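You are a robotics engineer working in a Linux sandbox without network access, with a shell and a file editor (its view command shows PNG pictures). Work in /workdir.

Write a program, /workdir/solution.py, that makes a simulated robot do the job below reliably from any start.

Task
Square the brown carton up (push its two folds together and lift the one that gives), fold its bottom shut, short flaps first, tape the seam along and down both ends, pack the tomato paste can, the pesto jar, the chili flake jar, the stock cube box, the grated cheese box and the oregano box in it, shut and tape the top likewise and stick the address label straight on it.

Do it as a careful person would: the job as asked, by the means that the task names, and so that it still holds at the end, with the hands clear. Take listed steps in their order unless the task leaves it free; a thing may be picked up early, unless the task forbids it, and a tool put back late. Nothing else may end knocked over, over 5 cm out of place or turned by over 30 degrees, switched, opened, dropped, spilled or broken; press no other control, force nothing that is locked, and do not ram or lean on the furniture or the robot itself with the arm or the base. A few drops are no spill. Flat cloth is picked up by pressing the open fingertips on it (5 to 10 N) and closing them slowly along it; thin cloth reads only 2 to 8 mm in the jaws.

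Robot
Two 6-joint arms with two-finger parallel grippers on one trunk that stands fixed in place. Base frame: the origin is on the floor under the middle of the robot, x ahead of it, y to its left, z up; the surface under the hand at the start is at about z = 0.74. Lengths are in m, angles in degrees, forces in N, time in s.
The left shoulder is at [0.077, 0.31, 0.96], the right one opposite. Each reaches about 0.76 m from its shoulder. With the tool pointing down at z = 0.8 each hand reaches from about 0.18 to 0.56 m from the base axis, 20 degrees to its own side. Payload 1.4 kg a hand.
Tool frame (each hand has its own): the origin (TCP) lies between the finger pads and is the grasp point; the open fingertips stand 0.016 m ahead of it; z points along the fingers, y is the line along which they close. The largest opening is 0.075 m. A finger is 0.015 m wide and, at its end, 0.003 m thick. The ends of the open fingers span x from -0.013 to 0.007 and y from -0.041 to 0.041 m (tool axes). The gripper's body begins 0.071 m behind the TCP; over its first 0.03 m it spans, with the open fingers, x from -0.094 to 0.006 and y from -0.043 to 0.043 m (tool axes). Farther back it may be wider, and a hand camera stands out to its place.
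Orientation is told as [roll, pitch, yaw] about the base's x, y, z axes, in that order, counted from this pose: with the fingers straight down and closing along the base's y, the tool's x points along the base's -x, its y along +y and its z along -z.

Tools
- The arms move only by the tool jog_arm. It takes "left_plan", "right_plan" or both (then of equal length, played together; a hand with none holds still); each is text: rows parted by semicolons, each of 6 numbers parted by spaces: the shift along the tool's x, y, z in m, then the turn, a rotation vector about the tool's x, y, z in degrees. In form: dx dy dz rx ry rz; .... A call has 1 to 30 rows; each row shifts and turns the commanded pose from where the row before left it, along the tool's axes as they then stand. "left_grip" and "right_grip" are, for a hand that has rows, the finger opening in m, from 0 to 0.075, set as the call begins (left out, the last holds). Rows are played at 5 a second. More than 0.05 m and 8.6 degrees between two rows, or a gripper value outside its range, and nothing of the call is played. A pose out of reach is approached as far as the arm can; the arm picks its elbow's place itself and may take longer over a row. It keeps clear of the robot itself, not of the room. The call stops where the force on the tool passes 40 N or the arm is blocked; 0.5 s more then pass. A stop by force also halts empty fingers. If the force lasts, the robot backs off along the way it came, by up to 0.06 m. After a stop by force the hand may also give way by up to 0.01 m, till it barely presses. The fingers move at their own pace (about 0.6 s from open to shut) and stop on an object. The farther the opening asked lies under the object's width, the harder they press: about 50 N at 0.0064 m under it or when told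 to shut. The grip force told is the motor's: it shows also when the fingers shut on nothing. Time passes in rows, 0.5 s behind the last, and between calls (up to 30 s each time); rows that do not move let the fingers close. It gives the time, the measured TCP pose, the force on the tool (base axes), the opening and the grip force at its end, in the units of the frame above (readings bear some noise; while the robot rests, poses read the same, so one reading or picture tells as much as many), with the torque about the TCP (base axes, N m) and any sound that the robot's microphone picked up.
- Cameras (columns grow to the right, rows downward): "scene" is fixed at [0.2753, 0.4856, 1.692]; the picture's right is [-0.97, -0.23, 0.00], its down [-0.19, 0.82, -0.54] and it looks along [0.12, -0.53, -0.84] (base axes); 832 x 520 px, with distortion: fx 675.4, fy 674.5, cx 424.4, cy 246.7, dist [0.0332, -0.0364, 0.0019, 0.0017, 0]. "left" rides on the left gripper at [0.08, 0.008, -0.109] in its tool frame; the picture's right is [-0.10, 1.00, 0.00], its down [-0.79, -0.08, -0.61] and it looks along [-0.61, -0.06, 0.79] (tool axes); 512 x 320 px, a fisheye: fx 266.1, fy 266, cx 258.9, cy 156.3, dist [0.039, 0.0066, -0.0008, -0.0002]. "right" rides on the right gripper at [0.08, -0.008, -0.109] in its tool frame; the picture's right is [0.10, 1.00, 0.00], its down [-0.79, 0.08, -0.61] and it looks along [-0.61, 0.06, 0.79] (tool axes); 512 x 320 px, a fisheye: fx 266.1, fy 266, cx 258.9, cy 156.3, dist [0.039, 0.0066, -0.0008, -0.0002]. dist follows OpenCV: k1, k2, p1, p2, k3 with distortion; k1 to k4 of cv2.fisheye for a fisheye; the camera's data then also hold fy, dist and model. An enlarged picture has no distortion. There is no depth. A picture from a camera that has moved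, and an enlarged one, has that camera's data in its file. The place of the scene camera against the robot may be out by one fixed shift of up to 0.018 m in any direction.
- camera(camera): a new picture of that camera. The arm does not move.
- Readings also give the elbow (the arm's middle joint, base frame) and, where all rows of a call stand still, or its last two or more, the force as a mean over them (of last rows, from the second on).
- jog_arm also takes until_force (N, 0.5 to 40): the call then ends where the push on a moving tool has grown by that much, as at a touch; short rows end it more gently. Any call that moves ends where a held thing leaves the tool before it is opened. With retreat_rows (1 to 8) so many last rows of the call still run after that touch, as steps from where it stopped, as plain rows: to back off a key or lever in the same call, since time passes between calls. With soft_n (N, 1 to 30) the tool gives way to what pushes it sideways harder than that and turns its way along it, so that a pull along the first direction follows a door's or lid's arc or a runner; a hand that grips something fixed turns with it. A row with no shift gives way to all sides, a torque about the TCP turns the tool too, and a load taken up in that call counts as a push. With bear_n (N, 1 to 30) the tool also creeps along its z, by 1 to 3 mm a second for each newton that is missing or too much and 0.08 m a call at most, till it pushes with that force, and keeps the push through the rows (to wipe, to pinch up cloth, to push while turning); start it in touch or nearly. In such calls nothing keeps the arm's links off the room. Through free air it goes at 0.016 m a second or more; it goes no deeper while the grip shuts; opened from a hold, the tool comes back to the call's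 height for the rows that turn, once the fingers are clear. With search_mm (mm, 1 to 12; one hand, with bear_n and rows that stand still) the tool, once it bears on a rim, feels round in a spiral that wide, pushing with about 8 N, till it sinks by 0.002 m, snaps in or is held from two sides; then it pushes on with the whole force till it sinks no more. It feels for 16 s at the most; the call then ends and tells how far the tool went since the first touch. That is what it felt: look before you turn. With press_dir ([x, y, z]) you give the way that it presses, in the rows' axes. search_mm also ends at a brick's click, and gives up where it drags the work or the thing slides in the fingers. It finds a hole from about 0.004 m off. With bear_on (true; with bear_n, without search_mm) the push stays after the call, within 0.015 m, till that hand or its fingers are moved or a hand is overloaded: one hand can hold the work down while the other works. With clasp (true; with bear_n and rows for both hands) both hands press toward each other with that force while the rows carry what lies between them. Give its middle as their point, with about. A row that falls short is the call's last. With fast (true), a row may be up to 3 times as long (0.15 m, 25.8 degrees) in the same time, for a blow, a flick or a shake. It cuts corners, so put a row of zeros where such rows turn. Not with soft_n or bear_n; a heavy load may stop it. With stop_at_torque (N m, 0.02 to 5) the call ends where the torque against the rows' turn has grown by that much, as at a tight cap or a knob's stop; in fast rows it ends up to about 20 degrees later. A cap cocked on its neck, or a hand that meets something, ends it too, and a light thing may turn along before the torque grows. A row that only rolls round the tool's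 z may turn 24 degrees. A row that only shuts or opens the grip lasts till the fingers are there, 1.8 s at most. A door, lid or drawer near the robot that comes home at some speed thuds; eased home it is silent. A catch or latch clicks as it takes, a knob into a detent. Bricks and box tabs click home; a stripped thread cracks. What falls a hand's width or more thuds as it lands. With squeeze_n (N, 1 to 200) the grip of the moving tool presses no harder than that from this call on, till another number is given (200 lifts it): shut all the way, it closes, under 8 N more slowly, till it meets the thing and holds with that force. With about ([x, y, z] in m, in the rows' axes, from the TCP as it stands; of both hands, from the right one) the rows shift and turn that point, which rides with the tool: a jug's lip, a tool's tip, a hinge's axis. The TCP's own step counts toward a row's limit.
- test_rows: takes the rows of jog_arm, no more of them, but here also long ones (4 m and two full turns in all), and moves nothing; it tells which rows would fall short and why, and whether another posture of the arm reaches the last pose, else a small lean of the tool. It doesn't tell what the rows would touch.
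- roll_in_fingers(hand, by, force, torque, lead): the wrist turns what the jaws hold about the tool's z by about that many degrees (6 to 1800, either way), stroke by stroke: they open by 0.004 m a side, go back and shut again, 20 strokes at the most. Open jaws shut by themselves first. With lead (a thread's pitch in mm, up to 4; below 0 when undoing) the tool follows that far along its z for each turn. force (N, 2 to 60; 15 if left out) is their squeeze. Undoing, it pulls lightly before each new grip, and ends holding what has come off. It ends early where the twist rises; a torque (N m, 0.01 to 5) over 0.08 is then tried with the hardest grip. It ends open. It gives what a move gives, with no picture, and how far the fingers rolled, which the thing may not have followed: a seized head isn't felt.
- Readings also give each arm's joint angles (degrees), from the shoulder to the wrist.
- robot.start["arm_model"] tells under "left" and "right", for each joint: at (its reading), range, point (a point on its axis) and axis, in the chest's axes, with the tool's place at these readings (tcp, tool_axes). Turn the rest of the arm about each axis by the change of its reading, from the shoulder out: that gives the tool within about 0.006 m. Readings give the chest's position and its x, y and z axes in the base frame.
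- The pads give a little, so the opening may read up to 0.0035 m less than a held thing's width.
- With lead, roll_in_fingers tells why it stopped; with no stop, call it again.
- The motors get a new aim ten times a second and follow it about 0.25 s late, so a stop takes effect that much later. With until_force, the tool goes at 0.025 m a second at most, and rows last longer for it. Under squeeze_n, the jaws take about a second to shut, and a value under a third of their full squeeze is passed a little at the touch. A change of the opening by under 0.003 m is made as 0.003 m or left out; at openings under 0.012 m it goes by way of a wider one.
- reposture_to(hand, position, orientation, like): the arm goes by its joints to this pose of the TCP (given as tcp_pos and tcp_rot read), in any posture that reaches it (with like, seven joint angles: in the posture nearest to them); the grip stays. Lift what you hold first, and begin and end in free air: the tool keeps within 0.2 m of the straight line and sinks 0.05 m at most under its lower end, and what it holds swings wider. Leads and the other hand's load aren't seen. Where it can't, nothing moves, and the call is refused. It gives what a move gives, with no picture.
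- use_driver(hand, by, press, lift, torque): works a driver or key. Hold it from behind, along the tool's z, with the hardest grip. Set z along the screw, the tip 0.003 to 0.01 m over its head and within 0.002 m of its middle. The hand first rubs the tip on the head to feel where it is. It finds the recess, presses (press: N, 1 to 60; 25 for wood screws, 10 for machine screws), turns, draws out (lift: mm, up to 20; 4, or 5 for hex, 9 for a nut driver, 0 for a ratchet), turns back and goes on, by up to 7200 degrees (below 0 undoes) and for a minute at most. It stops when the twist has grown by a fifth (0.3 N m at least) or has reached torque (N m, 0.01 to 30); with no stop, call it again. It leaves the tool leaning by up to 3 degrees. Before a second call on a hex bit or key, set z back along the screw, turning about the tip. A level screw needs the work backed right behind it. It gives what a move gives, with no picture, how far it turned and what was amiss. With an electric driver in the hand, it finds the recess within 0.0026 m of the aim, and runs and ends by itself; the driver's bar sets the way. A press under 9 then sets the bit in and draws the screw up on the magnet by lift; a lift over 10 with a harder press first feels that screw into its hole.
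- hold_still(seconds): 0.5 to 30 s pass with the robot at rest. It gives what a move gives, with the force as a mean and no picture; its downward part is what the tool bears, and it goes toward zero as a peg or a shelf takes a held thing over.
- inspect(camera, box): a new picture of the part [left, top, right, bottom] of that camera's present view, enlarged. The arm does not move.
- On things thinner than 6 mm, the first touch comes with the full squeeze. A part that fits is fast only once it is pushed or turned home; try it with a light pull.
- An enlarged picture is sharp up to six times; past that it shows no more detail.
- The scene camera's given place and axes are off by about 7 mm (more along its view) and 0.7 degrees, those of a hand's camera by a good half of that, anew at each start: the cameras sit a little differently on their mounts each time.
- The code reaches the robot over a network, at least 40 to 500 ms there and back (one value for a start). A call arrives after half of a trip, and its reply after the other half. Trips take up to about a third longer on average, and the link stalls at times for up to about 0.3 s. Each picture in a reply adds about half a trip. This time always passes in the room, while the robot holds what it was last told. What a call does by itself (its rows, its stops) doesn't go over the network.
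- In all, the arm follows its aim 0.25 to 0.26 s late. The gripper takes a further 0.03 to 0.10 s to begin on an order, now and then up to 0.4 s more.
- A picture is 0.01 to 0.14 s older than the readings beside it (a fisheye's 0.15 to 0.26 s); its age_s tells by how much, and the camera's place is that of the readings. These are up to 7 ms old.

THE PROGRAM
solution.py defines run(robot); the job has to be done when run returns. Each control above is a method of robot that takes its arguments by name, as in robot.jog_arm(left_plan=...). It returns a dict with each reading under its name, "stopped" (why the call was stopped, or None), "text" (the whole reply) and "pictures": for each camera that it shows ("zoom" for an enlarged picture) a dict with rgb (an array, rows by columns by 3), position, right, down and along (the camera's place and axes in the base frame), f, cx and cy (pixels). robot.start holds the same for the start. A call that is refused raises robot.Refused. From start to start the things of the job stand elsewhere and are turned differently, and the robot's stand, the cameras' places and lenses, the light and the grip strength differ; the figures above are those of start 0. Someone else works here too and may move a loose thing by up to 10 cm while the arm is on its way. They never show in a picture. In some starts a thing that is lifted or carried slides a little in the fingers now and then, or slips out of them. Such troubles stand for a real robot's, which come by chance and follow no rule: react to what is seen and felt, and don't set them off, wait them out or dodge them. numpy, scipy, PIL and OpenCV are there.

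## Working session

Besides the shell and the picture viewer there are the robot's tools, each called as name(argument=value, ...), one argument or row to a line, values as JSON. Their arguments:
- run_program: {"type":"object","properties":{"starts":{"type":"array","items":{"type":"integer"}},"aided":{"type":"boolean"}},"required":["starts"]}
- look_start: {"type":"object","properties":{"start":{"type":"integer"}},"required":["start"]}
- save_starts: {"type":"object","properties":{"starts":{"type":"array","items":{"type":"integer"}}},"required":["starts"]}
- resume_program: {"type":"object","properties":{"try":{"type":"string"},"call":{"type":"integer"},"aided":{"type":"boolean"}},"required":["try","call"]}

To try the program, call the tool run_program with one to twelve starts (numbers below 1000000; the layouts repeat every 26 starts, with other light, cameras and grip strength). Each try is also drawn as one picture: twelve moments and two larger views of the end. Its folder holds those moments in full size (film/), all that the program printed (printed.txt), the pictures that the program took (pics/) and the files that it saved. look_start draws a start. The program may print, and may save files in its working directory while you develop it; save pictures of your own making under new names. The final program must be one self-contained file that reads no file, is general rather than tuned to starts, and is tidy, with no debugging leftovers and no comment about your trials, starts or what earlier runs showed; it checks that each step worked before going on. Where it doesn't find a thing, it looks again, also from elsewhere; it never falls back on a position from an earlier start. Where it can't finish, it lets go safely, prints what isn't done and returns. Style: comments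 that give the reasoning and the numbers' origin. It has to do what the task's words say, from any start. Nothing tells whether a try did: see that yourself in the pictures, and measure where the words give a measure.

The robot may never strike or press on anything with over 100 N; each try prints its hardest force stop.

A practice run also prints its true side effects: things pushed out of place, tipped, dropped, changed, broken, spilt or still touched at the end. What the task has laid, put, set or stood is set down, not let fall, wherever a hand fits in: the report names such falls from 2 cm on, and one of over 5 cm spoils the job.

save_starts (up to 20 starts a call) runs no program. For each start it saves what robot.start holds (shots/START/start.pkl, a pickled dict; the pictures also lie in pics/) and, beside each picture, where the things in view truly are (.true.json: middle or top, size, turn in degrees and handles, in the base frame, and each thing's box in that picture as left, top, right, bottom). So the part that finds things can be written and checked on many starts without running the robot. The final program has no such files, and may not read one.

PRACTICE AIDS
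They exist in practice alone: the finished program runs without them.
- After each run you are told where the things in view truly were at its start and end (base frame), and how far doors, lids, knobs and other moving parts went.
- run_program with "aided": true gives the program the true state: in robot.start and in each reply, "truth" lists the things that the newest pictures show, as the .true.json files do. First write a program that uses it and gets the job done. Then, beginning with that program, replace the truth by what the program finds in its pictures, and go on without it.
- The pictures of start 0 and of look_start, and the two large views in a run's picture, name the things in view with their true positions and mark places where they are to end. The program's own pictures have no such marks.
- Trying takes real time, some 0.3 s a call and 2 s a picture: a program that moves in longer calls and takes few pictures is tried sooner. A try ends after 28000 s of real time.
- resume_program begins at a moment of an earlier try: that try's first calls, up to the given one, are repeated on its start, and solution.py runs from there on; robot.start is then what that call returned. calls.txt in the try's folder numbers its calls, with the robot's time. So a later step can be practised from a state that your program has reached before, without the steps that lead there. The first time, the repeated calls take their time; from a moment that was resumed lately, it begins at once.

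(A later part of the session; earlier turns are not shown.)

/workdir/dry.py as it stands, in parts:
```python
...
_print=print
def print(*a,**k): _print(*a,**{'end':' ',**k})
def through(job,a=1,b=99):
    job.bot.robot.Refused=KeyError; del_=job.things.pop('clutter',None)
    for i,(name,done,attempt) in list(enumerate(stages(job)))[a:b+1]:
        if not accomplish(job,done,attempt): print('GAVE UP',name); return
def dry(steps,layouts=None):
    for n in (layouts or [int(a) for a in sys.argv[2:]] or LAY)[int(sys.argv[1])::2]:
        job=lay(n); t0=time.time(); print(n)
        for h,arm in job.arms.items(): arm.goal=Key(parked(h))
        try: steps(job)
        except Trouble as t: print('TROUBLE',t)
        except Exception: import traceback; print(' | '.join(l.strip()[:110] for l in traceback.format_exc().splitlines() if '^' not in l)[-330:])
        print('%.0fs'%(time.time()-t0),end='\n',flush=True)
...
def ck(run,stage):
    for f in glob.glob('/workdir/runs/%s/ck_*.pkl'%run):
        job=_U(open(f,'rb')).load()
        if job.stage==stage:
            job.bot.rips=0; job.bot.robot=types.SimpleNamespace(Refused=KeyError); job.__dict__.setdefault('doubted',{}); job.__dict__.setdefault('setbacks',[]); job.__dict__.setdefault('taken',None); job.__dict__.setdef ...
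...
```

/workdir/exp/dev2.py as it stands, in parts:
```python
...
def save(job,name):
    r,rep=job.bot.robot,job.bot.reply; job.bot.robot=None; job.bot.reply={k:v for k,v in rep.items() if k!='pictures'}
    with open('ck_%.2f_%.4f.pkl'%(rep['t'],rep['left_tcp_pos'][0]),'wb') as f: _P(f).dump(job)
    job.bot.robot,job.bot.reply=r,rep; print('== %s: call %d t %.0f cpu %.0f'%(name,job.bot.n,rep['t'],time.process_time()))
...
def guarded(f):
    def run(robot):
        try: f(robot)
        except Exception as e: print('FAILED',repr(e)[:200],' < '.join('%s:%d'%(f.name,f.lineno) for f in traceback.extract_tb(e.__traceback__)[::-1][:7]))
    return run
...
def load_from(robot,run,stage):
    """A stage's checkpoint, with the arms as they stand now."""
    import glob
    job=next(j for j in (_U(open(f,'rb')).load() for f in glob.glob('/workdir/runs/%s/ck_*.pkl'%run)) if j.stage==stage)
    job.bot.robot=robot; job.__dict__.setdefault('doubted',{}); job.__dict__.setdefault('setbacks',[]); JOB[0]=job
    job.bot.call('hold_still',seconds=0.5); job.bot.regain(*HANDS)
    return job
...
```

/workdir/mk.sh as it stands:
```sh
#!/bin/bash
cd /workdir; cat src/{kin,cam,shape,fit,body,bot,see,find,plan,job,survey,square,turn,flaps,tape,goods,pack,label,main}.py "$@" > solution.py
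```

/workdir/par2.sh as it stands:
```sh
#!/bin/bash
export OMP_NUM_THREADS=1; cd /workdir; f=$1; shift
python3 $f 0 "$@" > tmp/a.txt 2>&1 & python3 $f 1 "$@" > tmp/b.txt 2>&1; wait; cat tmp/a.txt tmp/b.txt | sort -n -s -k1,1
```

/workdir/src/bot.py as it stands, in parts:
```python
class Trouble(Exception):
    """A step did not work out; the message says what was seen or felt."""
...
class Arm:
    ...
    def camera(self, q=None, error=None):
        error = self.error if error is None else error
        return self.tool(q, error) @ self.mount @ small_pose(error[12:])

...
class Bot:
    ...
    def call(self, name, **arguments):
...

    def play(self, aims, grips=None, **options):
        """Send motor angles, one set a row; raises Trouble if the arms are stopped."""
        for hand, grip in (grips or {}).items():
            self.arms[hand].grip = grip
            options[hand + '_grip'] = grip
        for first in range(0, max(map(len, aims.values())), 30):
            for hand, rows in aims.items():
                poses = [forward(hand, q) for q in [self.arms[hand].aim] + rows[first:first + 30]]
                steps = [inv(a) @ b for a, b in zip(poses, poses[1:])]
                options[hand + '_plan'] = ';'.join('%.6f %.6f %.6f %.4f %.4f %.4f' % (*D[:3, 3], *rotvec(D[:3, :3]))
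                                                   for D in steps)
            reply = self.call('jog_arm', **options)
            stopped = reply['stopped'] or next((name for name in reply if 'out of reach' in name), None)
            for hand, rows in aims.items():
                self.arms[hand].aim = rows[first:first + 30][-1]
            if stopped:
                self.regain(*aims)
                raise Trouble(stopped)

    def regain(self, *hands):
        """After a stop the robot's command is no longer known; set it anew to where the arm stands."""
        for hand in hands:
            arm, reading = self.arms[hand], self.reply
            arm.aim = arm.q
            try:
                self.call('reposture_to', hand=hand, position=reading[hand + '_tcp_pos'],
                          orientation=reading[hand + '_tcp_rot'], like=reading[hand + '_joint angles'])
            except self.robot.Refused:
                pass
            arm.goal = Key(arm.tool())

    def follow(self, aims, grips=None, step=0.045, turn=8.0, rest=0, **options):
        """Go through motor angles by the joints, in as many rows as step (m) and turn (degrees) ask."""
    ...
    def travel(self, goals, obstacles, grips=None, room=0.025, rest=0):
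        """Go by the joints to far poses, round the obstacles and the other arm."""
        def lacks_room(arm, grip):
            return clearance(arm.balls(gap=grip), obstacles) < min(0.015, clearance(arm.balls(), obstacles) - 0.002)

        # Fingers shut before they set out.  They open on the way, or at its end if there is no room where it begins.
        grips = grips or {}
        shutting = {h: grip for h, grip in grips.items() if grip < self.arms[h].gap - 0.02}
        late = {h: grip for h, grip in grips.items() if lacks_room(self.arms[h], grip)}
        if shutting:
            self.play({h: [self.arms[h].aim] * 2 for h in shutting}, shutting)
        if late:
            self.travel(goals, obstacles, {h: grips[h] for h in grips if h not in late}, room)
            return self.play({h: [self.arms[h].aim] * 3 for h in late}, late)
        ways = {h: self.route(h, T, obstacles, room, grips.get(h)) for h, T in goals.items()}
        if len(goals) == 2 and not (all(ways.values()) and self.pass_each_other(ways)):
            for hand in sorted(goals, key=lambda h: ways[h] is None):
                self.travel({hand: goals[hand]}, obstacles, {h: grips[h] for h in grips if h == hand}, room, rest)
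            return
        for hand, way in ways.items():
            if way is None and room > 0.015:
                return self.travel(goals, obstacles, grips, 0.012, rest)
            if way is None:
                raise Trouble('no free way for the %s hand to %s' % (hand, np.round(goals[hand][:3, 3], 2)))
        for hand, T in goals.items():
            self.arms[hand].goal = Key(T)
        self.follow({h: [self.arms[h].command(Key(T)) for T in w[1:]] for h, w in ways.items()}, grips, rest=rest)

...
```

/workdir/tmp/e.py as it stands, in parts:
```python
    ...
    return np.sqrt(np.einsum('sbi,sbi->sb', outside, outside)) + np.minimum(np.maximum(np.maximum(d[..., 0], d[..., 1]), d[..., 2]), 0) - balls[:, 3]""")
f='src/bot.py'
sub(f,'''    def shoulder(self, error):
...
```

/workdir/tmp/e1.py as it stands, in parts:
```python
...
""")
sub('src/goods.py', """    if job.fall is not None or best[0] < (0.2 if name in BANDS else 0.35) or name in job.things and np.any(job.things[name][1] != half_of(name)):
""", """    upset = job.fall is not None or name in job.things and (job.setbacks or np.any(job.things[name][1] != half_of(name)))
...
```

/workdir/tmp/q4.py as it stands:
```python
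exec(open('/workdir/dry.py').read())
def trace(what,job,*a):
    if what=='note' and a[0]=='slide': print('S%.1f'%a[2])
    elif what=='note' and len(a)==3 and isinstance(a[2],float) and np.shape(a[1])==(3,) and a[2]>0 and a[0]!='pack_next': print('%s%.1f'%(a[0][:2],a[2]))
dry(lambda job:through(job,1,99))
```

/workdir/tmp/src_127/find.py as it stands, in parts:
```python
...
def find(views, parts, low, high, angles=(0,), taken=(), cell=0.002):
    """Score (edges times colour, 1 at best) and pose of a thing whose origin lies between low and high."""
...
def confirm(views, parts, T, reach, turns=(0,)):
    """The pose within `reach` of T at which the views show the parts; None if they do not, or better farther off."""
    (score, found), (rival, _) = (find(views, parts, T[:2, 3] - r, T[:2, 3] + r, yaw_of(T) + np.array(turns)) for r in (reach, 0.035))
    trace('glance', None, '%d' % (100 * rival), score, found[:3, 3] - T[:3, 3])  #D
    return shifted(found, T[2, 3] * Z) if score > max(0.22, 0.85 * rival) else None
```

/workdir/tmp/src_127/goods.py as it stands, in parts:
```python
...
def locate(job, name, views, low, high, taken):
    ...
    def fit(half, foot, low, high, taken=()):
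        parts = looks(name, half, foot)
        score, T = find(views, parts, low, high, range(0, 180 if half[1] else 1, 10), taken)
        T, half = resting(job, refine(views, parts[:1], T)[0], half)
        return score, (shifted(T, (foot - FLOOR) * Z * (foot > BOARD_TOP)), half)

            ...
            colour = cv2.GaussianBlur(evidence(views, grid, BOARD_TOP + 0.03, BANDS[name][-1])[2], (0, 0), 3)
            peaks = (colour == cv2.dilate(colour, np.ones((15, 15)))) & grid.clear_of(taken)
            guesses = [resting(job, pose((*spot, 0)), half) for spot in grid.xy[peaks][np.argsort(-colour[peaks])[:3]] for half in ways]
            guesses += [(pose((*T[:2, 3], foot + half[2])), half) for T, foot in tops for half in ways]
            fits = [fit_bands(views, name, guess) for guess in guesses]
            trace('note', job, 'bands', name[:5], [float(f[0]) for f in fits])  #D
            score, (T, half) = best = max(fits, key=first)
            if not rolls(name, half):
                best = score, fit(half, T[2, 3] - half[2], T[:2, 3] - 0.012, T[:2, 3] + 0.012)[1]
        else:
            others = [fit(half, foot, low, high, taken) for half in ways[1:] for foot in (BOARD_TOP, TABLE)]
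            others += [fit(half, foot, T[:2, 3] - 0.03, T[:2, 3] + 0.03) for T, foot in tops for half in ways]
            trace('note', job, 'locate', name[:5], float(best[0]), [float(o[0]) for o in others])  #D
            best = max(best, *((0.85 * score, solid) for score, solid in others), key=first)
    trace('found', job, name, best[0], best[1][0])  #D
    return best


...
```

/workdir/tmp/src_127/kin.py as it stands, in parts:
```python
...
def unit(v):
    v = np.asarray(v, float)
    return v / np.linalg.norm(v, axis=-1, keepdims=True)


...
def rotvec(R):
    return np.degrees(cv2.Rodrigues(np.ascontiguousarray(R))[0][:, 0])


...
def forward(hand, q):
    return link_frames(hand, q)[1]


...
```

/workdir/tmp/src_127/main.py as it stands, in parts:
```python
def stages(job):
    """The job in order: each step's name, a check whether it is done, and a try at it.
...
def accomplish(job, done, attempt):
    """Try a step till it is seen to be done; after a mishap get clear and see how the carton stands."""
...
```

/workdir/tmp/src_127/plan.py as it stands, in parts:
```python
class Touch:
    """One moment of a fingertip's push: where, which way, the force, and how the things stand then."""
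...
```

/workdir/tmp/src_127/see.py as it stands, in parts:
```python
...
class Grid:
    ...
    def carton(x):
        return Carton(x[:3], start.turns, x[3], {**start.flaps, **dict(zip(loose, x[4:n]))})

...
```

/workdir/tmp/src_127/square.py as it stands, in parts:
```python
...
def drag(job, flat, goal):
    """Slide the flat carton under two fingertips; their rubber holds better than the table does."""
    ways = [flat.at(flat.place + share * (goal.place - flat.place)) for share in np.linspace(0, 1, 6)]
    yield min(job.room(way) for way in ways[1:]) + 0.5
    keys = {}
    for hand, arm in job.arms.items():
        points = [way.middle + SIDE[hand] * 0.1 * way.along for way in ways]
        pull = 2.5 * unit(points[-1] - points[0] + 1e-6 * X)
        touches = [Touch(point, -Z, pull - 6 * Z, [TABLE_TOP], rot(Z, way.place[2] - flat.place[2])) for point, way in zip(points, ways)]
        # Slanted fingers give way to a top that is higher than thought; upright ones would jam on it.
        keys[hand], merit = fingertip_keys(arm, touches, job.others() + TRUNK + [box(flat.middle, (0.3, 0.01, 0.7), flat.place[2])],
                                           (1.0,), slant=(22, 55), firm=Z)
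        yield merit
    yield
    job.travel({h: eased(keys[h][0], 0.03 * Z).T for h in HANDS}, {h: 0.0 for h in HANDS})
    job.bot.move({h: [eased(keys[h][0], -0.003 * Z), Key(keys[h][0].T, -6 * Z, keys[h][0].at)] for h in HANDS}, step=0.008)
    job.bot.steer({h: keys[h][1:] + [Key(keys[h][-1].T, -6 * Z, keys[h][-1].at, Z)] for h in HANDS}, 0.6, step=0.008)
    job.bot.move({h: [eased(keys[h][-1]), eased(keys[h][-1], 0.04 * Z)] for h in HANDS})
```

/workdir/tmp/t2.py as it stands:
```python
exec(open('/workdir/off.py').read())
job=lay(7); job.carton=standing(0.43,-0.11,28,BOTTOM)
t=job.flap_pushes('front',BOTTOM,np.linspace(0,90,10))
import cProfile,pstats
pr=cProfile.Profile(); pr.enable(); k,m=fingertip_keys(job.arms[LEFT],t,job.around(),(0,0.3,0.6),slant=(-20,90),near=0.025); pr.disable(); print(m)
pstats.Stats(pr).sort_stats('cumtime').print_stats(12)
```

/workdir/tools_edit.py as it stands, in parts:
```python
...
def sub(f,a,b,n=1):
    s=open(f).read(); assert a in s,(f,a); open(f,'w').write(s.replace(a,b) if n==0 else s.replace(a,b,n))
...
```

```bash
cd /workdir && sed -n '1,/^151 opening/p' runs/127_start203/out.txt | grep "^ *[lr] [0-9]* rows" | cut -c1-220; cat > tmp/v3.py <<'EOF'
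import sys; sys.argv=['x','0']
exec(open('/workdir/dry.py').read())
job=ck('127_start203',0)
_print([np.round(job.arms[h].error,3) for h in HANDS][0])
for q,h in ():
    pass
EOF
export PYTHONPATH=$PYTHONPATH:/workdir; python3 tmp/v3.py; python3 - <<'EOF'
from PIL import Image
import glob
fs=sorted(glob.glob('/workdir/runs/127_start203/film/*.png')); print([f.split('/')[-1] for f in fs])
EOF
grep -h "Backing off" -B1 runs/1[012]*/out.txt | grep -A1 "slide (" | grep -c "Backing off"; grep -h "opening" -A1 runs/1[012]*/out.txt | grep -c " slide ("; grep -h "opening" -A2 runs/1[012]*/out.txt | grep -A1 " slide (" | grep "Backing\|STOP" | cut -c1-90
```

```text
     l 3 rows; aims 33,44,101,0,92,16 33,45,99,1,91,16 32,46,97,2,91,15 read 33,43,0,97,14,86,16 tcp 443,28,769 F -2,2,12 from 33,43,103,-1,92,17
     r 3 rows; aims 8,40,108,10,69,-9 8,40,108,10,69,-8 8,41,107,10,69,-8 read 8,40,0,108,15,62,-6 tcp 443,-172,764 F -1,0,2 from 8,40,108,10,69,-9
     l 5 rows; aims 33,44,101,-1,93,12 32,45,99,0,92,11 32,46,97,1,92,10 read 32,42,0,99,11,86,13 tcp 448,29,769 F -6,5,14 from 33,44,101,-1,93,12
     r 5 rows; aims 11,40,108,10,68,-33 11,40,107,10,68,-32 10,40,107,10,68,-32 read 10,39,0,107,16,61,-30 tcp 447,-167,764 F 0,0,3 from 11,40,108,10,68,-33
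['00_0s.png', '01_35s.png', '02_92s.png', '03_145s.png', '04_204s.png', '05_351s.png', '06_596s.png', '07_819s.png', '08_1019s.png', '09_1200s.png', '10_1481s.png', '11_1687s.png']
4
88
   STOP 55 stopped in row 4 (right hand): the force on the tool passed its limit 
   STOP 54 stopped in row 7 (right hand): the force on the tool passed its limit 
Backing off: the left hand is held up at [0.46 0.03 0.75]
   STOP 88 stopped in row 3 (left hand): the force on the tool passed its limit a
Backing off: the left hand is held up at [0.47 0.03 0.75]
   STOP 125 stopped in row 2 (left hand): the force on the tool passed its limit a
   STOP 58 stopped in row 2 (right hand): the force on the tool passed its limit Traceback (most recent call last):
  File "/workdir/tmp/v3.py", line 4, in <module>
    _print([np.round(job.arms[h].error,3) for h in HANDS][0])
                     ^^^^^^^^
AttributeError: 'NoneType' object has no attribute 'arms'
```

```bash
cd /workdir && cat > tmp/q8.py <<'EOF'
exec(open('/workdir/dry.py').read())
_fk=fingertip_keys
def fingertip_keys(arm,touches,*a,**k):
    keys,m=_fk(arm,touches,*a,**k)
    if k.get('firm') is Z:
        d=unit((touches[-1].point-touches[0].point+1e-6*X)); z=keys[2].T[:3,2]
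        LAST[arm.hand]='%s%.0f/%.0f'%(arm.hand[0],math.degrees(math.acos(-z[2])),math.degrees(math.asin(z@d)))
    return keys,m
LAST={}
_perform=perform
def trace(what,job,*a):
    if what=='note' and a[0]=='slide': print('S%.1f'%a[2],*LAST.values())
    elif what=='note' and a[0]=='opening' and a[2]>0: print('o%.1f'%a[2])
dry(lambda job:through(job,1,1))
EOF
export PYTHONPATH=$PYTHONPATH:/workdir; ./mk.sh exp/dev2.py exp/t2.py; ./par2.sh tmp/q8.py | grep S | tr '\n' ';'; echo; python3 - <<'EOF'
import sys; sys.path.insert(0,'/workdir')
from tools_edit import *
sub('src/square.py', """        touches = [Touch(point, -Z, pull - 6 * Z, [TABLE_TOP], rot(Z, way.place[2] - flat.place[2])) for point, way in zip(points, ways)]
        # Slanted fingers give way to a top that is higher than thought; upright ones would jam on it.
""", """        touches = [Touch(point, pull - 14 * Z, pull - 6 * Z, [TABLE_TOP], rot(Z, way.place[2] - flat.place[2]))
                   for point, way in zip(points, ways)]
        # Slanted fingers give way to a top that is higher than thought; upright ones would jam on it.  So would
        # those that point ahead within the table's cone of friction: the slant is counted from 10 degrees ahead.
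""")
sub('src/square.py', "slant=(22, 55), firm=Z)", "slant=(32, 62), firm=Z)")
EOF
./mk.sh exp/dev2.py exp/t2.py; ./par2.sh tmp/q8.py | grep "S\|TROU\|GAVE" | tr '\n' ';'
```

```text
0 S0.6 l34/12 r35/21 o0.6 2s;3 S0.7 l34/-28 r32/29 o0.7 3s;4 S0.7 l33/28 r34/11 o0.7 4s;5 o0.1 S0.7 l40/35 r37/-10 o0.7 2s;6 S0.6 l34/15 r35/9 o0.6 2s;7 o0.4 S0.7 l37/19 r34/6 o0.7 3s;9 S0.7 l34/23 r34/-21 o0.7 1s;11 o0.0 S0.7 l34/17 r32/27 o0.7 2s;13 S0.4 l33/11 r50/29 o0.4 4s;14 o0.0 S0.7 l34/26 r33/14 o0.7 3s;16 o0.1 S0.6 l34/-30 r33/33 o0.6 2s;19 S0.7 l35/-15 r33/-19 o0.7 2s;20 o0.0 S0.8 l35/30 r38/-28 o0.8 3s;21 o0.0 S0.7 l35/13 r34/-31 o0.7 3s;24 o0.0 S0.4 l34/23 r33/14 o0.4 9s;
0 S0.6 l42/1 r48/34 o0.6 2s;3 S0.7 l32/-32 r47/22 o0.7 3s;4 S0.7 l50/45 r44/10 o0.7 3s;5 o0.1 S0.7 l51/43 r40/-10 o0.7 2s;6 S0.6 l46/17 r45/14 o0.6 2s;7 o0.4 S0.7 l46/21 r44/11 o0.7 3s;9 S0.7 l49/33 r35/-24 o0.7 1s;11 o0.0 S0.7 l38/-11 r48/29 o0.7 2s;13 S0.4 l45/15 r50/29 o0.4 4s;14 o0.0 S0.7 l47/25 r46/20 o0.7 3s;16 o0.1 S0.6 l32/-32 r50/50 o0.6 2s;19 S0.7 l34/-25 r35/-21 o0.7 2s;20 o0.0 S0.8 l48/28 r37/-25 o0.8 3s;21 o0.0 S0.7 l49/33 r32/-31 o0.7 3s;24 o0.0 S0.4 l46/21 r46/15 o0.4 9s;
```

```bash
cd /workdir && cat > solution.py <<'EOF'
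def run(robot):
    print(robot.start['text'])
    robot.camera(camera='scene')
    robot.camera(camera='right')
EOF
```

```text
(no output)
```

resume_program(
  try="127_start202",
  call=607,
)

```text
start 202: the program ran to its end; ended at 1200 s after 2 calls; force stops 0; side effects: parcel gun is still touched; parcel back top is still touched; parcel front top is still touched; picture: runs/129_start202/film.png
truly, at the start (base frame, m): brown carton middle [0.438, -0.092, 0.742], turned -64.0 degrees; tomato paste can middle [0.361, 0.218, 0.78], turned -93.0 degrees; brown carton inside top [0.398, -0.112, 0.828], turned -64.0 degrees; pesto jar middle [0.459, 0.221, 0.782], turned -88.0 degrees; chili flake jar middle [0.557, 0.224, 0.784], turned -83.0 degrees; stock cube box middle [0.364, 0.118, 0.764], turned -89.0 degrees; grated cheese box middle [0.462, 0.121, 0.778], turned -84.0 degrees; oregano box middle [0.56, 0.124, 0.774], turned -90.0 degrees; address label middle [0.604, -0.494, 0.815], turned -112.0 degrees; brown carton left bottom flap middle [0.342, -0.1, 0.749], turned to 0.0 degrees (shut 90.0, open 0.0); brown carton front bottom flap middle [0.354, -0.133, 0.742], turned to 0.0 degrees (shut 90.0, open 0.0); brown carton left wall middle [0.423, -0.061, 0.749], turned to 2.0 degrees (shut 90.0, open 0.0); brown carton back bottom flap middle [0.428, -0.286, 0.752], turned to 0.0 degrees (shut 90.0, open 0.0); brown carton back wall middle [0.512, -0.245, 0.752], turned to 178.0 degrees (shut 90.0, open 0.0); brown carton left top flap middle [0.504, -0.022, 0.749], turned to 0.0 degrees (shut 90.0, open 0.0); brown carton front top flap middle [0.523, -0.051, 0.742], turned to 0.0 degrees (shut 90.0, open 0.0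)
truly, at the end (base frame, m): brown carton middle [0.584, -0.11, 0.792], turned -86.0 degrees; tomato paste can middle [0.531, -0.046, 0.778], turned 55.0 degrees; brown carton inside top [0.498, -0.116, 0.748], turned -86.0 degrees; pesto jar middle [0.47, -0.078, 0.78], turned -45.0 degrees; stock cube box middle [0.534, -0.187, 0.762], turned -78.0 degrees; grated cheese box middle [0.478, -0.195, 0.776], turned -91.0 degrees; oregano box middle [0.529, -0.11, 0.768], turned 94.0 degrees; address label middle [0.604, -0.494, 0.815], turned -112.0 degrees; brown carton front top flap middle [0.542, -0.113, 0.849], turned to 82.6 degrees (shut 90.0, open 0.0); brown carton left top flap middle [0.494, -0.041, 0.839], turned to 89.6 degrees (shut 90.0, open 0.0); brown carton back top flap middle [0.455, -0.126, 0.847], turned to 84.7 degrees (shut 90.0, open 0.0); red tape gun middle [0.537, -0.349, 0.905], turned 99.0 degrees; brown carton right top flap middle [0.502, -0.198, 0.839], turned to 89.6 degrees (shut 90.0, open 0.0); brown carton left wall middle [0.489, 0.002, 0.792], turned to 87.8 degrees (shut 90.0, open 0.0); brown carton back wall middle [0.412, -0.129, 0.792], turned to 92.2 degrees (shut 90.0, open 0.0); brown carton left bottom flap middle [0.494, -0.041, 0.745], turned to 89.7 degrees (shut 90.0, open 0.0)
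truly, parts that move: brown carton left bottom flap turns from 90 (shut) to 0 (open) degrees: 0 at the start, -0.6 to 149.4 on the way, 89.7 at the end; brown carton front bottom flap turns from 90 (shut) to 0 (open) degrees: 0 at the start, 0 to 90.3 on the way, 90 at the end; brown carton left wall turns from 90 (shut) to 0 (open) degrees: 2 at the start, 2 to 135 on the way, 87.8 at the end; brown carton back bottom flap turns from 90 (shut) to 0 (open) degrees: 0 at the start, 0 to 90.3 on the way, 90 at the end; brown carton back wall turns from 90 (shut) to 0 (open) degrees: 178 at the start, 45 to 178 on the way, 92.2 at the end; brown carton left top flap turns from 90 (shut) to 0 (open) degrees: 0 at the start, -0.7 to 106.6 on the way, 89.6 at the end; brown carton front top flap turns from 90 (shut) to 0 (open) degrees: 0 at the start, -3.2 to 90.3 on the way, 82.6 at the end; brown carton back top flap turns from 90 (shut) to 0 (open) degrees: 0 at the start, 0 to 90.3 on the way, 84.7 at the end
t: 1199.5
left_tcp_pos: [0.5034, -0.0903, 0.8613]
left_tcp_rot: [1.4, -43.8, -71.7]
left_wrist_force: [-2.3, 1.4, 5.8]
left_moment: [-0.03, -0.04, -0.06]
left_finger_gap: 0.0749
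left_finger_force: 0.0
left_joint angles: [37.1, 51.2, 0.0, 65.3, 24.5, 68.1, -26.2]
left_elbow: [0.2401, 0.1638, 1.1252]
right_tcp_pos: [0.4979, -0.3452, 0.9909]
right_tcp_rot: [127.5, -82.3, -123.3]
right_wrist_force: [0.1, -0.3, -2.7]
right_moment: [0.03, 0.06, -0.02]
right_finger_gap: 0.022
right_finger_force: 53.0
right_joint angles: [-12.8, 8.2, 0.0, 150.5, -73.5, 73.3, 7.5]
right_elbow: [0.116, -0.313, 1.2209]
right joints allow a turn about the tool's z of: [70.0, -80.0]
chest position: [0.0001, -0.0, 0.96]
chest axes: [[1.0, 0.0, 0.0], [0.0, 1.0, 0.0], [0.0, 0.0, 1.0]]
stops so far: 1
stopped in row 19 (right hand): the arm was blocked; the commanded pose is now the measured one
```

```bash
cd /workdir && d=$(ls -d runs/*_start202 | tail -1); cut -c1-200 $d/printed.txt | grep -v "^left\|chest" | head -14; python3 - <<EOF
from PIL import Image
import glob
fs=[f for f in sorted(glob.glob('$d/pics/*.png')) if '/000' not in f]
ims=[Image.open(f).convert('RGB') for f in fs]
ims=[i.resize((int(i.width*400/i.height),400)) for i in ims]
m=Image.new('RGB',(sum(i.width for i in ims),400)); x=0
for i in ims: m.paste(i,(x,0)); x+=i.width
m.save('/workdir/tmp/m.png')
EOF
```

```text
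t: 1199.5
right_tcp_pos: [0.4979, -0.3452, 0.9909]
right_tcp_rot: [127.5, -82.3, -123.3]
right_wrist_force: [0.1, -0.3, -2.7]
right_moment: [0.03, 0.06, -0.02]
right_finger_gap: 0.022
right_finger_force: 53.0
right_joint angles: [-12.8, 8.2, 0.0, 150.5, -73.5, 73.3, 7.5]
right_elbow: [0.116, -0.313, 1.2209]
right joints allow a turn about the tool's z of: [70.0, -80.0]
stops so far: 1
stopped in row 19 (right hand): the arm was blocked; the commanded pose is now the measured one
```

View /workdir/tmp/m.png

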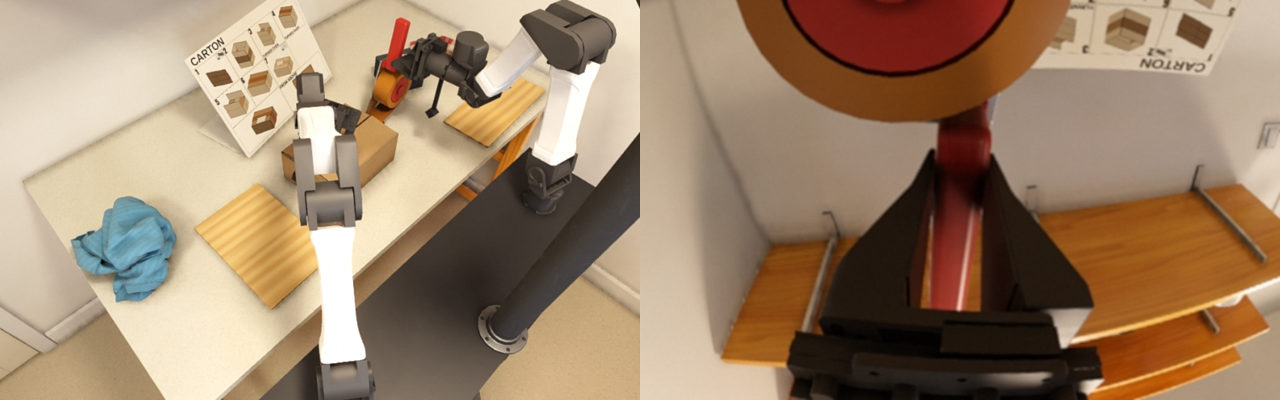

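```bash
cd /workdir && python3 - <<'EOF'
import sys; sys.path.insert(0,'/workdir')
from tools_edit import *
s=open('src/bot.py').read()
a=s.index("    def play(self"); b=s.index("    def regain(")
s=s[:a]+'''    def play(self, aims, grips=None, persist=True, **options):
        """Send motor angles, one set a row; raises Trouble if the arms are stopped."""
        for hand, grip in (grips or {}).items():
            self.arms[hand].grip = options[hand + '_grip'] = grip
        for start in range(0, max(map(len, aims.values())), 30):
            for hand, rows in aims.items():
                frames = [forward(hand, q) for q in [self.arms[hand].aim] + rows[start:start + 30]]
                steps = [inv(a) @ b for a, b in zip(frames, frames[1:])]
                options[hand + '_plan'] = ';'.join('%.6f %.6f %.6f %.4f %.4f %.4f' % (*D[:3, 3], *rotvec(D[:3, :3])) for D in steps)
            reply = self.call('jog_arm', **options)
            stopped = reply['stopped'] or next((name for name in reply if 'out of reach' in name), None)
            for hand, rows in aims.items():
                self.arms[hand].aim = rows[start:start + 30][-1]
            if stopped:
                goals, rest = {h: self.arms[h].goal for h in aims}, {h: [self.arms[h].aim] + aims[h][start + 30:] for h in aims}
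                lag = max(np.abs(self.arms[h].aim - self.arms[h].q).max() for h in aims)
                self.regain(*aims)
                # A laden wrist sags by up to 12 degrees.  If it is then taken for blocked with nothing in its way, go on once.
                if not (persist and 'blocked;' in stopped and lag < 12):
                    raise Trouble(stopped)
                for hand, goal in goals.items():
                    self.arms[hand].goal = goal
                return self.follow(rest, persist=False)

'''+s[b:]
s=s.replace('''        """Go by the joints to far poses, round the obstacles and the other arm."""
        def lacks_room''','''        """Go by the joints to far poses, round the obstacles and the other arm."""
        def lacks_room''')
open('src/bot.py','w').write(s)
EOF
grep -n "play" exp/dev2.py dry.py | head; grep -n "def go_on" -A22 exp/dev2.py; cat exp/t3.py
```

```text
exp/dev2.py:98:    play=Bot.play
exp/dev2.py:100:        if not when(self): return play(self,aims,grips,**o)
exp/dev2.py:102:            play(self,{h:q[i:i+rows] for h,q in aims.items()},grips,**o)
exp/dev2.py:106:    Bot.play=parts
exp/dev2.py:117:_play0=Bot.play
exp/dev2.py:118:def _play1(self,aims,grips=None,**o):
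exp/dev2.py:120:    try: return _play0(self,aims,grips,**o)
exp/dev2.py:129:Bot.play=_play1
dry.py:14:Bot.play=lambda s,a,g=None,**k:_follow(s,a,g); Bot.follow=_follow; Bot.wait=lambda s,t:None; Bot.picture=lambda s,*a:type("V",(),{})()
dry.py:28:_play=Bot.follow
108:def go_on(robot,last=99):
109-    job=load(robot); S=stages(job)
110-    while job.stage<=min(last,len(S)-1):
111-        name,done,attempt=S[job.stage]; was=job.bot.__dict__.get('n')
112-        CHANCE.bit_generator.state=np.random.default_rng(0).bit_generator.state
113-        if not accomplish(job,done,attempt): print('GAVE UP',name); return job
114-        job.stage+=1
115-        if job.bot.n!=was: save(job,'%d %s'%(job.stage-1,name))
116-    job.park(*HANDS); print('END'); return job
117-_play0=Bot.play
118-def _play1(self,aims,grips=None,**o):
119-    was={h:self.arms[h].aim for h in aims}
120-    try: return _play0(self,aims,grips,**o)
121-    except Trouble as t:
122-        if not hasattr(self,'stop'): raise
123-        import re
124-        m=re.search(r'row (\d+)',str(t)); i=int(m.group(1)) if m else 1
125-        for h,q in aims.items():
126-            q=[was[h]]+q
127-            print('    ',h[0],len(q)-1,'rows; aims',*[mm(a,1) for a in q[max(i-2,0):i+1]],'read',mm(self.stop[h+'_joint angles'],1),'tcp',mm(self.stop[h+'_tcp_pos']),'F',mm(self.stop[h+'_wrist_force'],1),'from',mm(q[0],1))
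128-        raise
129-Bot.play=_play1
130-def load_from(robot,run,stage):
def run(robot):
    play=Bot.play
    def watched(self,aims,grips=None,**o):
        try: play(self,aims,grips,**o)
        finally:
            if self.n>=636:
                job=JOB[0]; A=self.arms[RIGHT]; N=self.now; t=true_state(job,job.carton); G=N.get('red tape gun',{})
                print(self.n,'rol',mm(apply(A.tool(),ROLLER)),'miss',mm(A.miss()),'F',mm(exerted(A),1),'L',mm(self.arms[LEFT].miss()),state(t[0]).replace('90,90,90,90','')[3:]+' t%.0f'%t[1] if t else '','gun',mm(G.get('centre',[0])),G.get('tilt'))
        if self.n>=664: raise KeyError
    Bot.play=watched
    go_on(robot,17)
run=guarded(run)
```

```bash
cd /workdir && sed -n '/== 8 /,/== 10 /p' runs/127_start208/out.txt | grep -v "^ *[lr] [0-9]* rows" | cut -c1-260; echo; sed -n '/== 12 /,/== 13 /p' runs/127_start205/out.txt | cut -c1-220; sed -n '1,/== 1 /p' runs/127_start208/out.txt | grep -B3 -A2 STOP | cut -c1-200;  sed -n '/== 15 /,/== 16 /p' runs/127_start208/out.txt | grep -B3 -A2 STOP | cut -c1-200; grep -B3 -A2 STOP runs/127_start204/out.txt | cut -c1-200
```

```text
== 8 stand it on its bottom: call 382 t 803 cpu 75
[chili 62][grated 53][pesto 51][stock 49][tomato 46][oregano 52]388 pack_next (0.324,-0.0711,0.139) 2
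389 slot 0.783
[glance 20 20 d2,0]Backing off: the stock cube box is no longer where it was
403 LOOK90 102,102 k3 322,-71,-0 sh88 90,90,90,90/-1,2,2,0 
[chili 61][grated 59][pesto 59]409 locate stock 0.421 (0.258,0.297,0.412,0.522)
[stock 44][tomato 50]409 locate orega 0.546 (0.389,0.368,0.49,0.506)
[oregano 54]409 pack_next (0.322,-0.0705,-0.194) 2
410 slot 0.323
[glance 28 10 d3,5]Backing off: the stock cube box is no longer where it was
425 LOOK89 122,122 k3 323,-73,0 sh87 90,90,90,90/-2,0,2,1 
[chili 59][grated 57][pesto 57]432 locate stock 0.527 (0.331,0.403,0.444,0.451)
[stock 52][tomato 41]432 locate orega 0.515 (0.335,0.308,0.378,0.475)
[oregano 51]432 pack_next (0.323,-0.0725,0.132) 0.1
432 slide (0.342,-0.06,-12) 0.849
437 felt {7.18e-06 -0.00475}
448 LOOK85 116,116,118 k3 343,-57,-11 sh88 90,90,90,90/-2,2,1,1 
448 pack_next (0.343,-0.0568,-11.4) 2
449 slot 0.806
[glance 24 24 d0,-2]457 grip -0.5 (2,-0.134,-0.0312)
[over 91 d-3,-8,1]466 put -0.5 (2.8,-0.221,1.94)
[glance 5 5 d-1,-1]== 9 pack the stock cube box: call 470 t 999 cpu 99
470 pack_next (0.343,-0.0568,-11.4) 2
471 slot 1.03
[glance 56 56 d2,0]479 grip -0.6 (2.26,1.34,1.09)
<481 thud>   STOP 481 stopped in row 5 (left hand): the held thing left the tool; the comman
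Backing off: stopped in row 5 (left hand): the held thing left the tool; the commanded pose is now the measured one
495 LOOK89 128,128 k3 341,-56,-11 sh88 90,90,90,90/0,1,2,1 
== fall: call 511 t 1084 cpu 103
511 bands chili (0.4,0.295,0.044,0.0496,0.0511,0.0361)
[chili 40]511 locate grate 0.549 (0.268,0.218,0.499,0.62,0.00599,0.0077,0.00583)
[grated 54]511 bands pesto (0.486,0.174,0.143,0.224,0.139,0.305)
[pesto 48]511 bands tomat (0.21,0.0664,0.211,0.0676,0.00257,0.0174)
[tomato 21]514 bands tomat (0.21,0.0684,0.21,0.0686,0.00189,0.0179)
[tomato 21]516 bands tomat (0.209,0.0624,0.209,0.0617,0.00707,0.0136)
[tomato 20]520 bands tomat (0.209,0.0619,0.209,0.0616,0.00531,0.0133)
[tomato 20]Backing off: the tomato paste can is not to be seen
532 LOOK85 120,120 k3 341,-57,-11 sh89 90,90,90,90/0,1,2,0 
== fall: call 548 t 1206 cpu 144
548 bands chili (0.403,0.28,0.0828,0.0661,0.0623,0.029)
[chili 40]548 locate grate 0.615 (0.303,0.253,0.587,0.612,0.00505,0.00613,0.00484)
[grated 61]548 bands pesto (0.466,0.212,0.121,0.208,0.186,0.331)
[pesto 46]548 bands tomat (0.259,0.074,-0.00221,0.0133,-0.0039,0.0134)
[tomato 25]548 locate orega 0.628 (0.351,0.349,0.463,0.561)
[oregano 62]548 pack_next (0.341,-0.0566,-11.2) 0.1
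548 slide (0.322,-0.072,-6) 1.03
553 felt {-0.000571 -0.0041}
564 LOOK85 94,94,94 k3 321,-69,-5 sh88 90,90,90,90/-2,2,-1,1 
564 pack_next (0.321,-0.0692,-5.17) 2
565 slot 1.02
[glance 70 70 d0,0]573 grip -0.9 (-0.262,1.65,-1.45)
[over 84 d-2,-4,0]582 put -0.9 (-0.918,-1.5,3.95)
[glance 65 64 d3,-3]== 10 pack the grated cheese box: call 586 t 1302 cpu 170

[glance 46 47 d1,3]== 12 pack the pesto jar: call 441 t 899 cpu 82
441 pack_next (0.277,0.0622,-0.365) 2
442 slot 1.2
[glance 70 70 d2,2]450 grip -36 (1.04,0.582,4.52)
Backing off: the fingers did not close on the oregano box
464 LOOK82 94,94 k3 278,58,-1 sh89 90,90,90,90/-2,1,2,-0 
[chili 66][oregano 72]470 pack_next (0.278,0.0581,-0.948) 2
471 slot 1.21
[glance 80 80 d2,0]479 grip -1.3 (1.73,1.15,3.05)
[over 80 d-3,0,0]489 put -1.3 (0.215,0.737,6.45)
[glance 63 63 d1,1]== 13 pack the oregano box: call 493 t 996 cpu 85
[edge 56][instruction 68][tape 66][label 58][gun 42][chili 52][grated 43][pesto 53][stock 57][tomato 38][oregano 53][goods 29]== 0 find the things: call 53 t 118 cpu 17
53 opening (0.388,-0.21,-3.98) -0.639
53 slide (0.502,-0.18,0) 0.582
   STOP 58 stopped in row 2 (right hand): the force on the tool passed its limit 
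     l 6 rows; aims 45,49,93,3,90,47 44,49,92,3,90,47 44,50,91,4,90,47 read 45,48,0,93,3,82,49 tcp 395,-118,782 F 1,0,0 from 45,49,93,3,90,47
     r 6 rows; aims -16,33,122,7,61,-1 -15,34,120,8,61,0 -15,35,119,8,61,0 read -17,32,0,121,19,60,0 tcp 386,-311,771 F 0,-1,4 from -16,33,122,7,61,-1
== 17 tape the top: call 674 t 1332 cpu 95
[label 57]678 stick_label (0.54,-0.0883,18.4) 0.9
678 label 38 20
   STOP 691 stopped in row 1 (right hand): the force on the tool passed its limit 
     r 3 rows; aims -13,36,120,-31,87,72 -13,36,120,-31,87,72 read -13,35,0,121,-32,86,72 tcp 577,-368,838 F 0,-1,2 from -13,36,120,-31,87,72
717 LOOK90 96,96 k3 539,-90,19 sh92 90,90,90,90/90,90,90,90 
```

```bash
cd /workdir && grep -ho "[0-9]* locate [a-z]* [0-9.]* ([0-9.,e-]*)" runs/1[12]*/out.txt | awk '{gsub(/[()]/,"",$5); n=split($5,a,","); m=0; for(i=1;i<=n;i++) if(a[i]+0>m) m=a[i]+0; if (m/$4>1.05) printf "%s %.2f>%.2f(%.1f); ", $3,$4,m,m/$4}'; echo; grep -h "locate" runs/125_start179/out.txt | cut -c1-120 | head -5
```

```text
stock 0.24>0.29(1.2); stock 0.23>0.60(2.6); orega 0.33>0.39(1.2); stock 0.22>0.64(2.9); stock 0.35>0.38(1.1); stock 0.37>0.53(1.4); stock 0.42>0.52(1.2); grate 0.55>0.62(1.1); stock 0.20>0.52(2.6); 
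```

```bash
cd /workdir && ls runs/124_start179 | grep -i goods; grep -n "'goods'" -A6 exp/dev2.py | head -14; grep -h "grated" runs/124_start179/out.txt | cut -c1-150 | tail -5
```

```text
68:    if what=='goods' and job.fall is not None: keep_views(job,a[0],'goods'); pickle.dump(a[1:],open('goods_%04d.pkl'%n,'wb')); save(job,'fall')
69-    if what=='over':
70-        views,sh,C=a; keep_views(job,views,'over'); pickle.dump((job.carton.place,job.carton.shear,job.carton.flaps),open('over_%04d.pkl'%n,'wb')); print('[over %d d%s]'%(100*sh,mm((C.place-job.carton.place)*(1,1,.001))),end='')
71-    if what=='spy' and 'spy' in VERBOSE:
72-        t=true_state(job,job.carton); print(n,'  spy',state(t[0])+' t%.0f'%t[1] if t else '',' '.join(mm(r.miss()) for r in job.arms.values()))
73-class _P(pickle.Pickler):
74-    def persistent_id(self,o): return 'C:'+o.__name__ if isinstance(o,type) and globals().get(o.__name__) is o and o.__module__==Job.__module__ else None
[chili 59 e0,5][grated 43 e-5,5][pesto 65 e1,5][tomato 33 e4,-1][oregano 67 e3,4]532 pack_next (0.29,0.0829,-6.89) 0.1
Backing off: the fingers did not close on the grated cheese box
[chili 57 e2,5][grated 50 e6,3][pesto 66 e1,4][tomato 39 e0,3][oregano 69 e3,4]576 pack_next (0.289,0.0527,-11.6) 0.1
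[glance 37 17 d-6,-4]Backing off: the grated cheese box is no longer where it was
GAVE UP pack the grated cheese box
```

```bash
cd /workdir && python3 - <<'EOF'
import sys; sys.path.insert(0,'/workdir')
from tools_edit import *
sub('src/goods.py', """                best = score, fit(half, T[2, 3] - half[2], T[:2, 3] - 0.012, T[:2, 3] + 0.012)[1]
""", """                lid, solid = fit(half, T[2, 3] - half[2], T[:2, 3] - 0.012, T[:2, 3] + 0.012)
                best = max(score, lid), solid
""")
sub('src/goods.py', "(0.85 * score, solid) for score, solid in others", "(0.8 * score, solid) for score, solid in others")
sub('src/find.py', "max(0.22, 0.85 * rival)", "max(0.16, 0.85 * rival)")
EOF
sed -n '/^def load_from/,$p' exp/dev2.py | head -16; grep -n "== \|LOOK" runs/124_start179/out.txt | tail -9 | cut -c1-90
```

```text
def load_from(robot,run,stage):
    """A stage's checkpoint, with the arms as they stand now."""
    import glob
    job=next(j for j in (_U(open(f,'rb')).load() for f in glob.glob('/workdir/runs/%s/ck_*.pkl'%run)) if j.stage==stage)
    job.bot.robot=robot; job.__dict__.setdefault('doubted',{}); job.__dict__.setdefault('setbacks',[]); JOB[0]=job
    job.bot.call('hold_still',seconds=0.5); job.bot.regain(*HANDS)
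    return job
_travel0=Bot.travel
def _centres(bot): return {n:np.array(t['centre']) for n,t in getattr(bot,'now',{}).items() if 'centre' in t and 'flap' not in n}
def _travel1(self,goals,*a,**k):
    if getattr(self,'inside',0): return _travel0(self,goals,*a,**k)
    was,n0=_centres(self),self.__dict__.get('n'); self.inside=1
    try: return _travel0(self,goals,*a,**k)
    finally:
        self.inside=0; now=_centres(self); held=any(r.load is not None for r in self.arms.values())
        d=[(np.linalg.norm(now[n]-was[n]),n) for n in was if n in now and ('carton' in n or not held)]
78:439 LOOK91 116,116,120 k3 287,33,-0 sh90 90,90,90,90/-1,0,2,1 
82:454 LOOK87 120,120,123 k3 289,32,-1 sh90 90,90,90,90/-0,1,3,2 
86:469 LOOK91 116,116 k3 288,33,-1 sh90 90,90,90,90/-1,0,2,1 
90:490 LOOK94 101,101,99 k3 290,83,-7 sh90 90,90,90,90/-0,0,1,1 
94:505 LOOK92 124,124 k3 291,81,-7 sh90 90,90,90,90/-1,0,2,1 
98:526 LOOK87 102,102 k3 290,83,-7 sh91 90,90,90,90/-0,0,0,1 
102:547 LOOK89 98,98,98 k3 291,54,-13 sh90 90,90,90,90/-1,-0,1,2 
107:570 LOOK95 122,122 k3 289,53,-12 sh91 90,90,90,90/-2,-1,0,1 
111:591 LOOK89 86,86,86 k3 290,6,-13 sh90 90,90,90,90/-1,-0,2,3 
```

```bash
cd /workdir && cat > exp/t3.py <<'EOF'
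def run(robot):
    job=load_from(robot,'124_start179',10)
    job.carton=job.carton.at((0.290,0.006,-13)); job.goods_seen=False
    S=stages(job)
    for k in (10,11):
        name,done,attempt=S[k]
        first_time=[1]
        def again():
            if k==10 and first_time: first_time.pop(); raise Trouble('test')
            attempt()
        print(name,accomplish(job,done,again))
run=guarded(run)
EOF
./mk.sh exp/dev2.py exp/t3.py; tail -3 runs/124_start179/calls.txt
```

```text
592 1333.7 s jog_arm
593 1338.9 s jog_arm
594 1339.3 s camera
```

resume_program(
  try="124_start179",
  call=591,
  aided=true,
)

```text
start 179: the program ran to its end; ended at 1484 s after 68 calls; force stops 0; side effects: none; picture: runs/130_start179/film.png
truly, at the start (base frame, m): brown carton middle [0.411, 0.076, 0.742], turned -108.0 degrees; tomato paste can middle [0.462, 0.297, 0.78], turned 91.0 degrees; brown carton inside top [0.369, 0.09, 0.828], turned -108.0 degrees; pesto jar middle [0.364, 0.286, 0.782], turned 96.0 degrees; chili flake jar middle [0.267, 0.276, 0.784], turned 101.0 degrees; stock cube box middle [0.451, 0.396, 0.764], turned 95.0 degrees; grated cheese box middle [0.354, 0.386, 0.778], turned 100.0 degrees; oregano box middle [0.256, 0.375, 0.774], turned 94.0 degrees; address label middle [0.5, -0.342, 0.815], turned -70.0 degrees; brown carton back bottom flap middle [0.27, -0.056, 0.752], turned to 0.0 degrees (shut 90.0, open 0.0); goods board middle [0.359, 0.336, 0.744], turned 96.0 degrees; brown carton back wall middle [0.359, -0.085, 0.752], turned to 178.0 degrees (shut 90.0, open 0.0); brown carton front bottom flap middle [0.322, 0.105, 0.742], turned to 0.0 degrees (shut 90.0, open 0.0); brown carton left bottom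 flap middle [0.337, 0.137, 0.749], turned to 0.0 degrees (shut 90.0, open 0.0); brown carton left wall middle [0.422, 0.11, 0.749], turned to 2.0 degrees (shut 90.0, open 0.0); brown carton back top flap middle [0.448, -0.114, 0.752], turned to 0.0 degrees (shut 90.0, open 0.0)
truly, at the end (base frame, m): brown carton middle [0.374, -0.015, 0.792], turned -102.0 degrees; tomato paste can middle [0.343, 0.062, 0.779], turned -123.0 degrees; brown carton inside top [0.289, 0.003, 0.749], turned -102.0 degrees; pesto jar middle [0.364, 0.287, 0.782], turned 96.0 degrees; chili flake jar middle [0.267, 0.276, 0.784], turned 101.0 degrees; stock cube box middle [0.311, -0.077, 0.763], turned -98.0 degrees; grated cheese box middle [0.252, -0.063, 0.771], turned -110.0 degrees; oregano box middle [0.256, 0.376, 0.774], turned 94.0 degrees; address label middle [0.5, -0.342, 0.815], turned -70.0 degrees; brown carton front top flap middle [0.374, -0.015, 0.886], turned to 1.0 degrees (shut 90.0, open 0.0); brown carton left top flap middle [0.315, 0.122, 0.883], turned to 0.6 degrees (shut 90.0, open 0.0); brown carton back top flap middle [0.206, 0.021, 0.888], turned to 0.9 degrees (shut 90.0, open 0.0); brown carton right top flap middle [0.265, -0.116, 0.883], turned to 1.1 degrees (shut 90.0, open 0.0); brown carton left wall middle [0.314, 0.122, 0.793], turned to 90.2 degrees (shut 90.0, open 0.0); brown carton back wall middle [0.204, 0.021, 0.794], turned to 89.8 degrees (shut 90.0, open 0.0); brown carton left bottom flap middle [0.305, 0.08, 0.746], turned to 89.7 degrees (shut 90.0, open 0.0)
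truly, parts that move: brown carton back bottom flap turns from 90 (shut) to 0 (open) degrees: 0 at the start, 0 to 89.7 on the way, 89.5 at the end; brown carton back wall turns from 90 (shut) to 0 (open) degrees: 178 at the start, 89.8 to 178 on the way, 89.8 at the end; brown carton front bottom flap turns from 90 (shut) to 0 (open) degrees: 0 at the start, 0 to 90 on the way, 89.8 at the end; brown carton left bottom flap turns from 90 (shut) to 0 (open) degrees: 0 at the start, 0 to 89.7 on the way, 89.7 at the end; brown carton left wall turns from 90 (shut) to 0 (open) degrees: 2 at the start, 2 to 90.2 on the way, 90.2 at the end; brown carton back top flap turns from 90 (shut) to 0 (open) degrees: 0 at the start, 0 to 1 on the way, 0.9 at the end; brown carton left top flap turns from 90 (shut) to 0 (open) degrees: 0.7 at the start, 0.6 to 0.7 on the way, 0.6 at the end; brown carton right top flap turns from 90 (shut) to 0 (open) degrees: 1.2 at the start, 1.1 to 1.2 on the way, 1.1 at the end
```

```bash
cd /workdir && d=$(ls -d runs/*_start179 | tail -1); cut -c1-210 $d/out.txt | head -30
```

```text
Backing off: test
395 LOOK91 129,129 k3 290,4,-12 sh90 90,90,90,90/-0,1,2,3 
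[chili 59 e1,5]402 locate grate 0.516 (0.662,0.637,0.429,0.513)
[grated 52 e2,2][pesto 68 e3,3]402 bands tomat (0.284,0.166,0.0123,0.018,0.00277,0.0063)
[tomato 36 e1,3][oregano 71 e3,3]402 pack_next (0.29,0.00413,-11.7) 2
403 slot 2.49
[glance 59 59 d1,-1]411 grip -1.2 (-1.1,-1.09,1.7)
[over 90 d-5,-4,0]421 put -1.2 (-0.612,-0.879,1.37)
[glance 38 38 d2,0]pack the grated cheese box True
425 pack_next (0.29,0.00413,-11.7) 2
426 slot 0.8
[glance 40 40 d-1,-2]435 grip -0.5 (-0.484,0.402,1.49)
[over 90 d-2,2,0]445 put -0.5 (-1,-0.77,-1.62)
[glance 42 42 d2,0]pack the tomato paste can True
```

```bash
cd /workdir && sed -i 's/(0.8 \* score, solid) for score, solid in others/(0.82 * score, solid) for score, solid in others/' src/goods.py && ./mk.sh exp/dev2.py exp/t2.py && export PYTHONPATH=$PYTHONPATH:/workdir && ./par2.sh tmp/q4.py 2 9 && rm -rf tmp/src_131 && cp -r src tmp/src_131 && tail -3 solution.py
```

```text
2 op0.7 ti0.7 fo0.5 S0.7 fo0.8 ta1.0 ti1.7 ti0.7 fo1.0 S0.8 cl0.8 S1.0 ta1.0 st0.9 51s
9 S0.7 op0.7 ti0.7 fo0.4 S0.8 fo0.8 ta1.0 ti1.8 ti0.5 S0.7 ti0.7 fo1.3 S0.8 cl0.8 S0.7 ta0.7 st0.9 47s
Bot.travel=_travel1
@guarded
def run(robot): go_on(robot)
```

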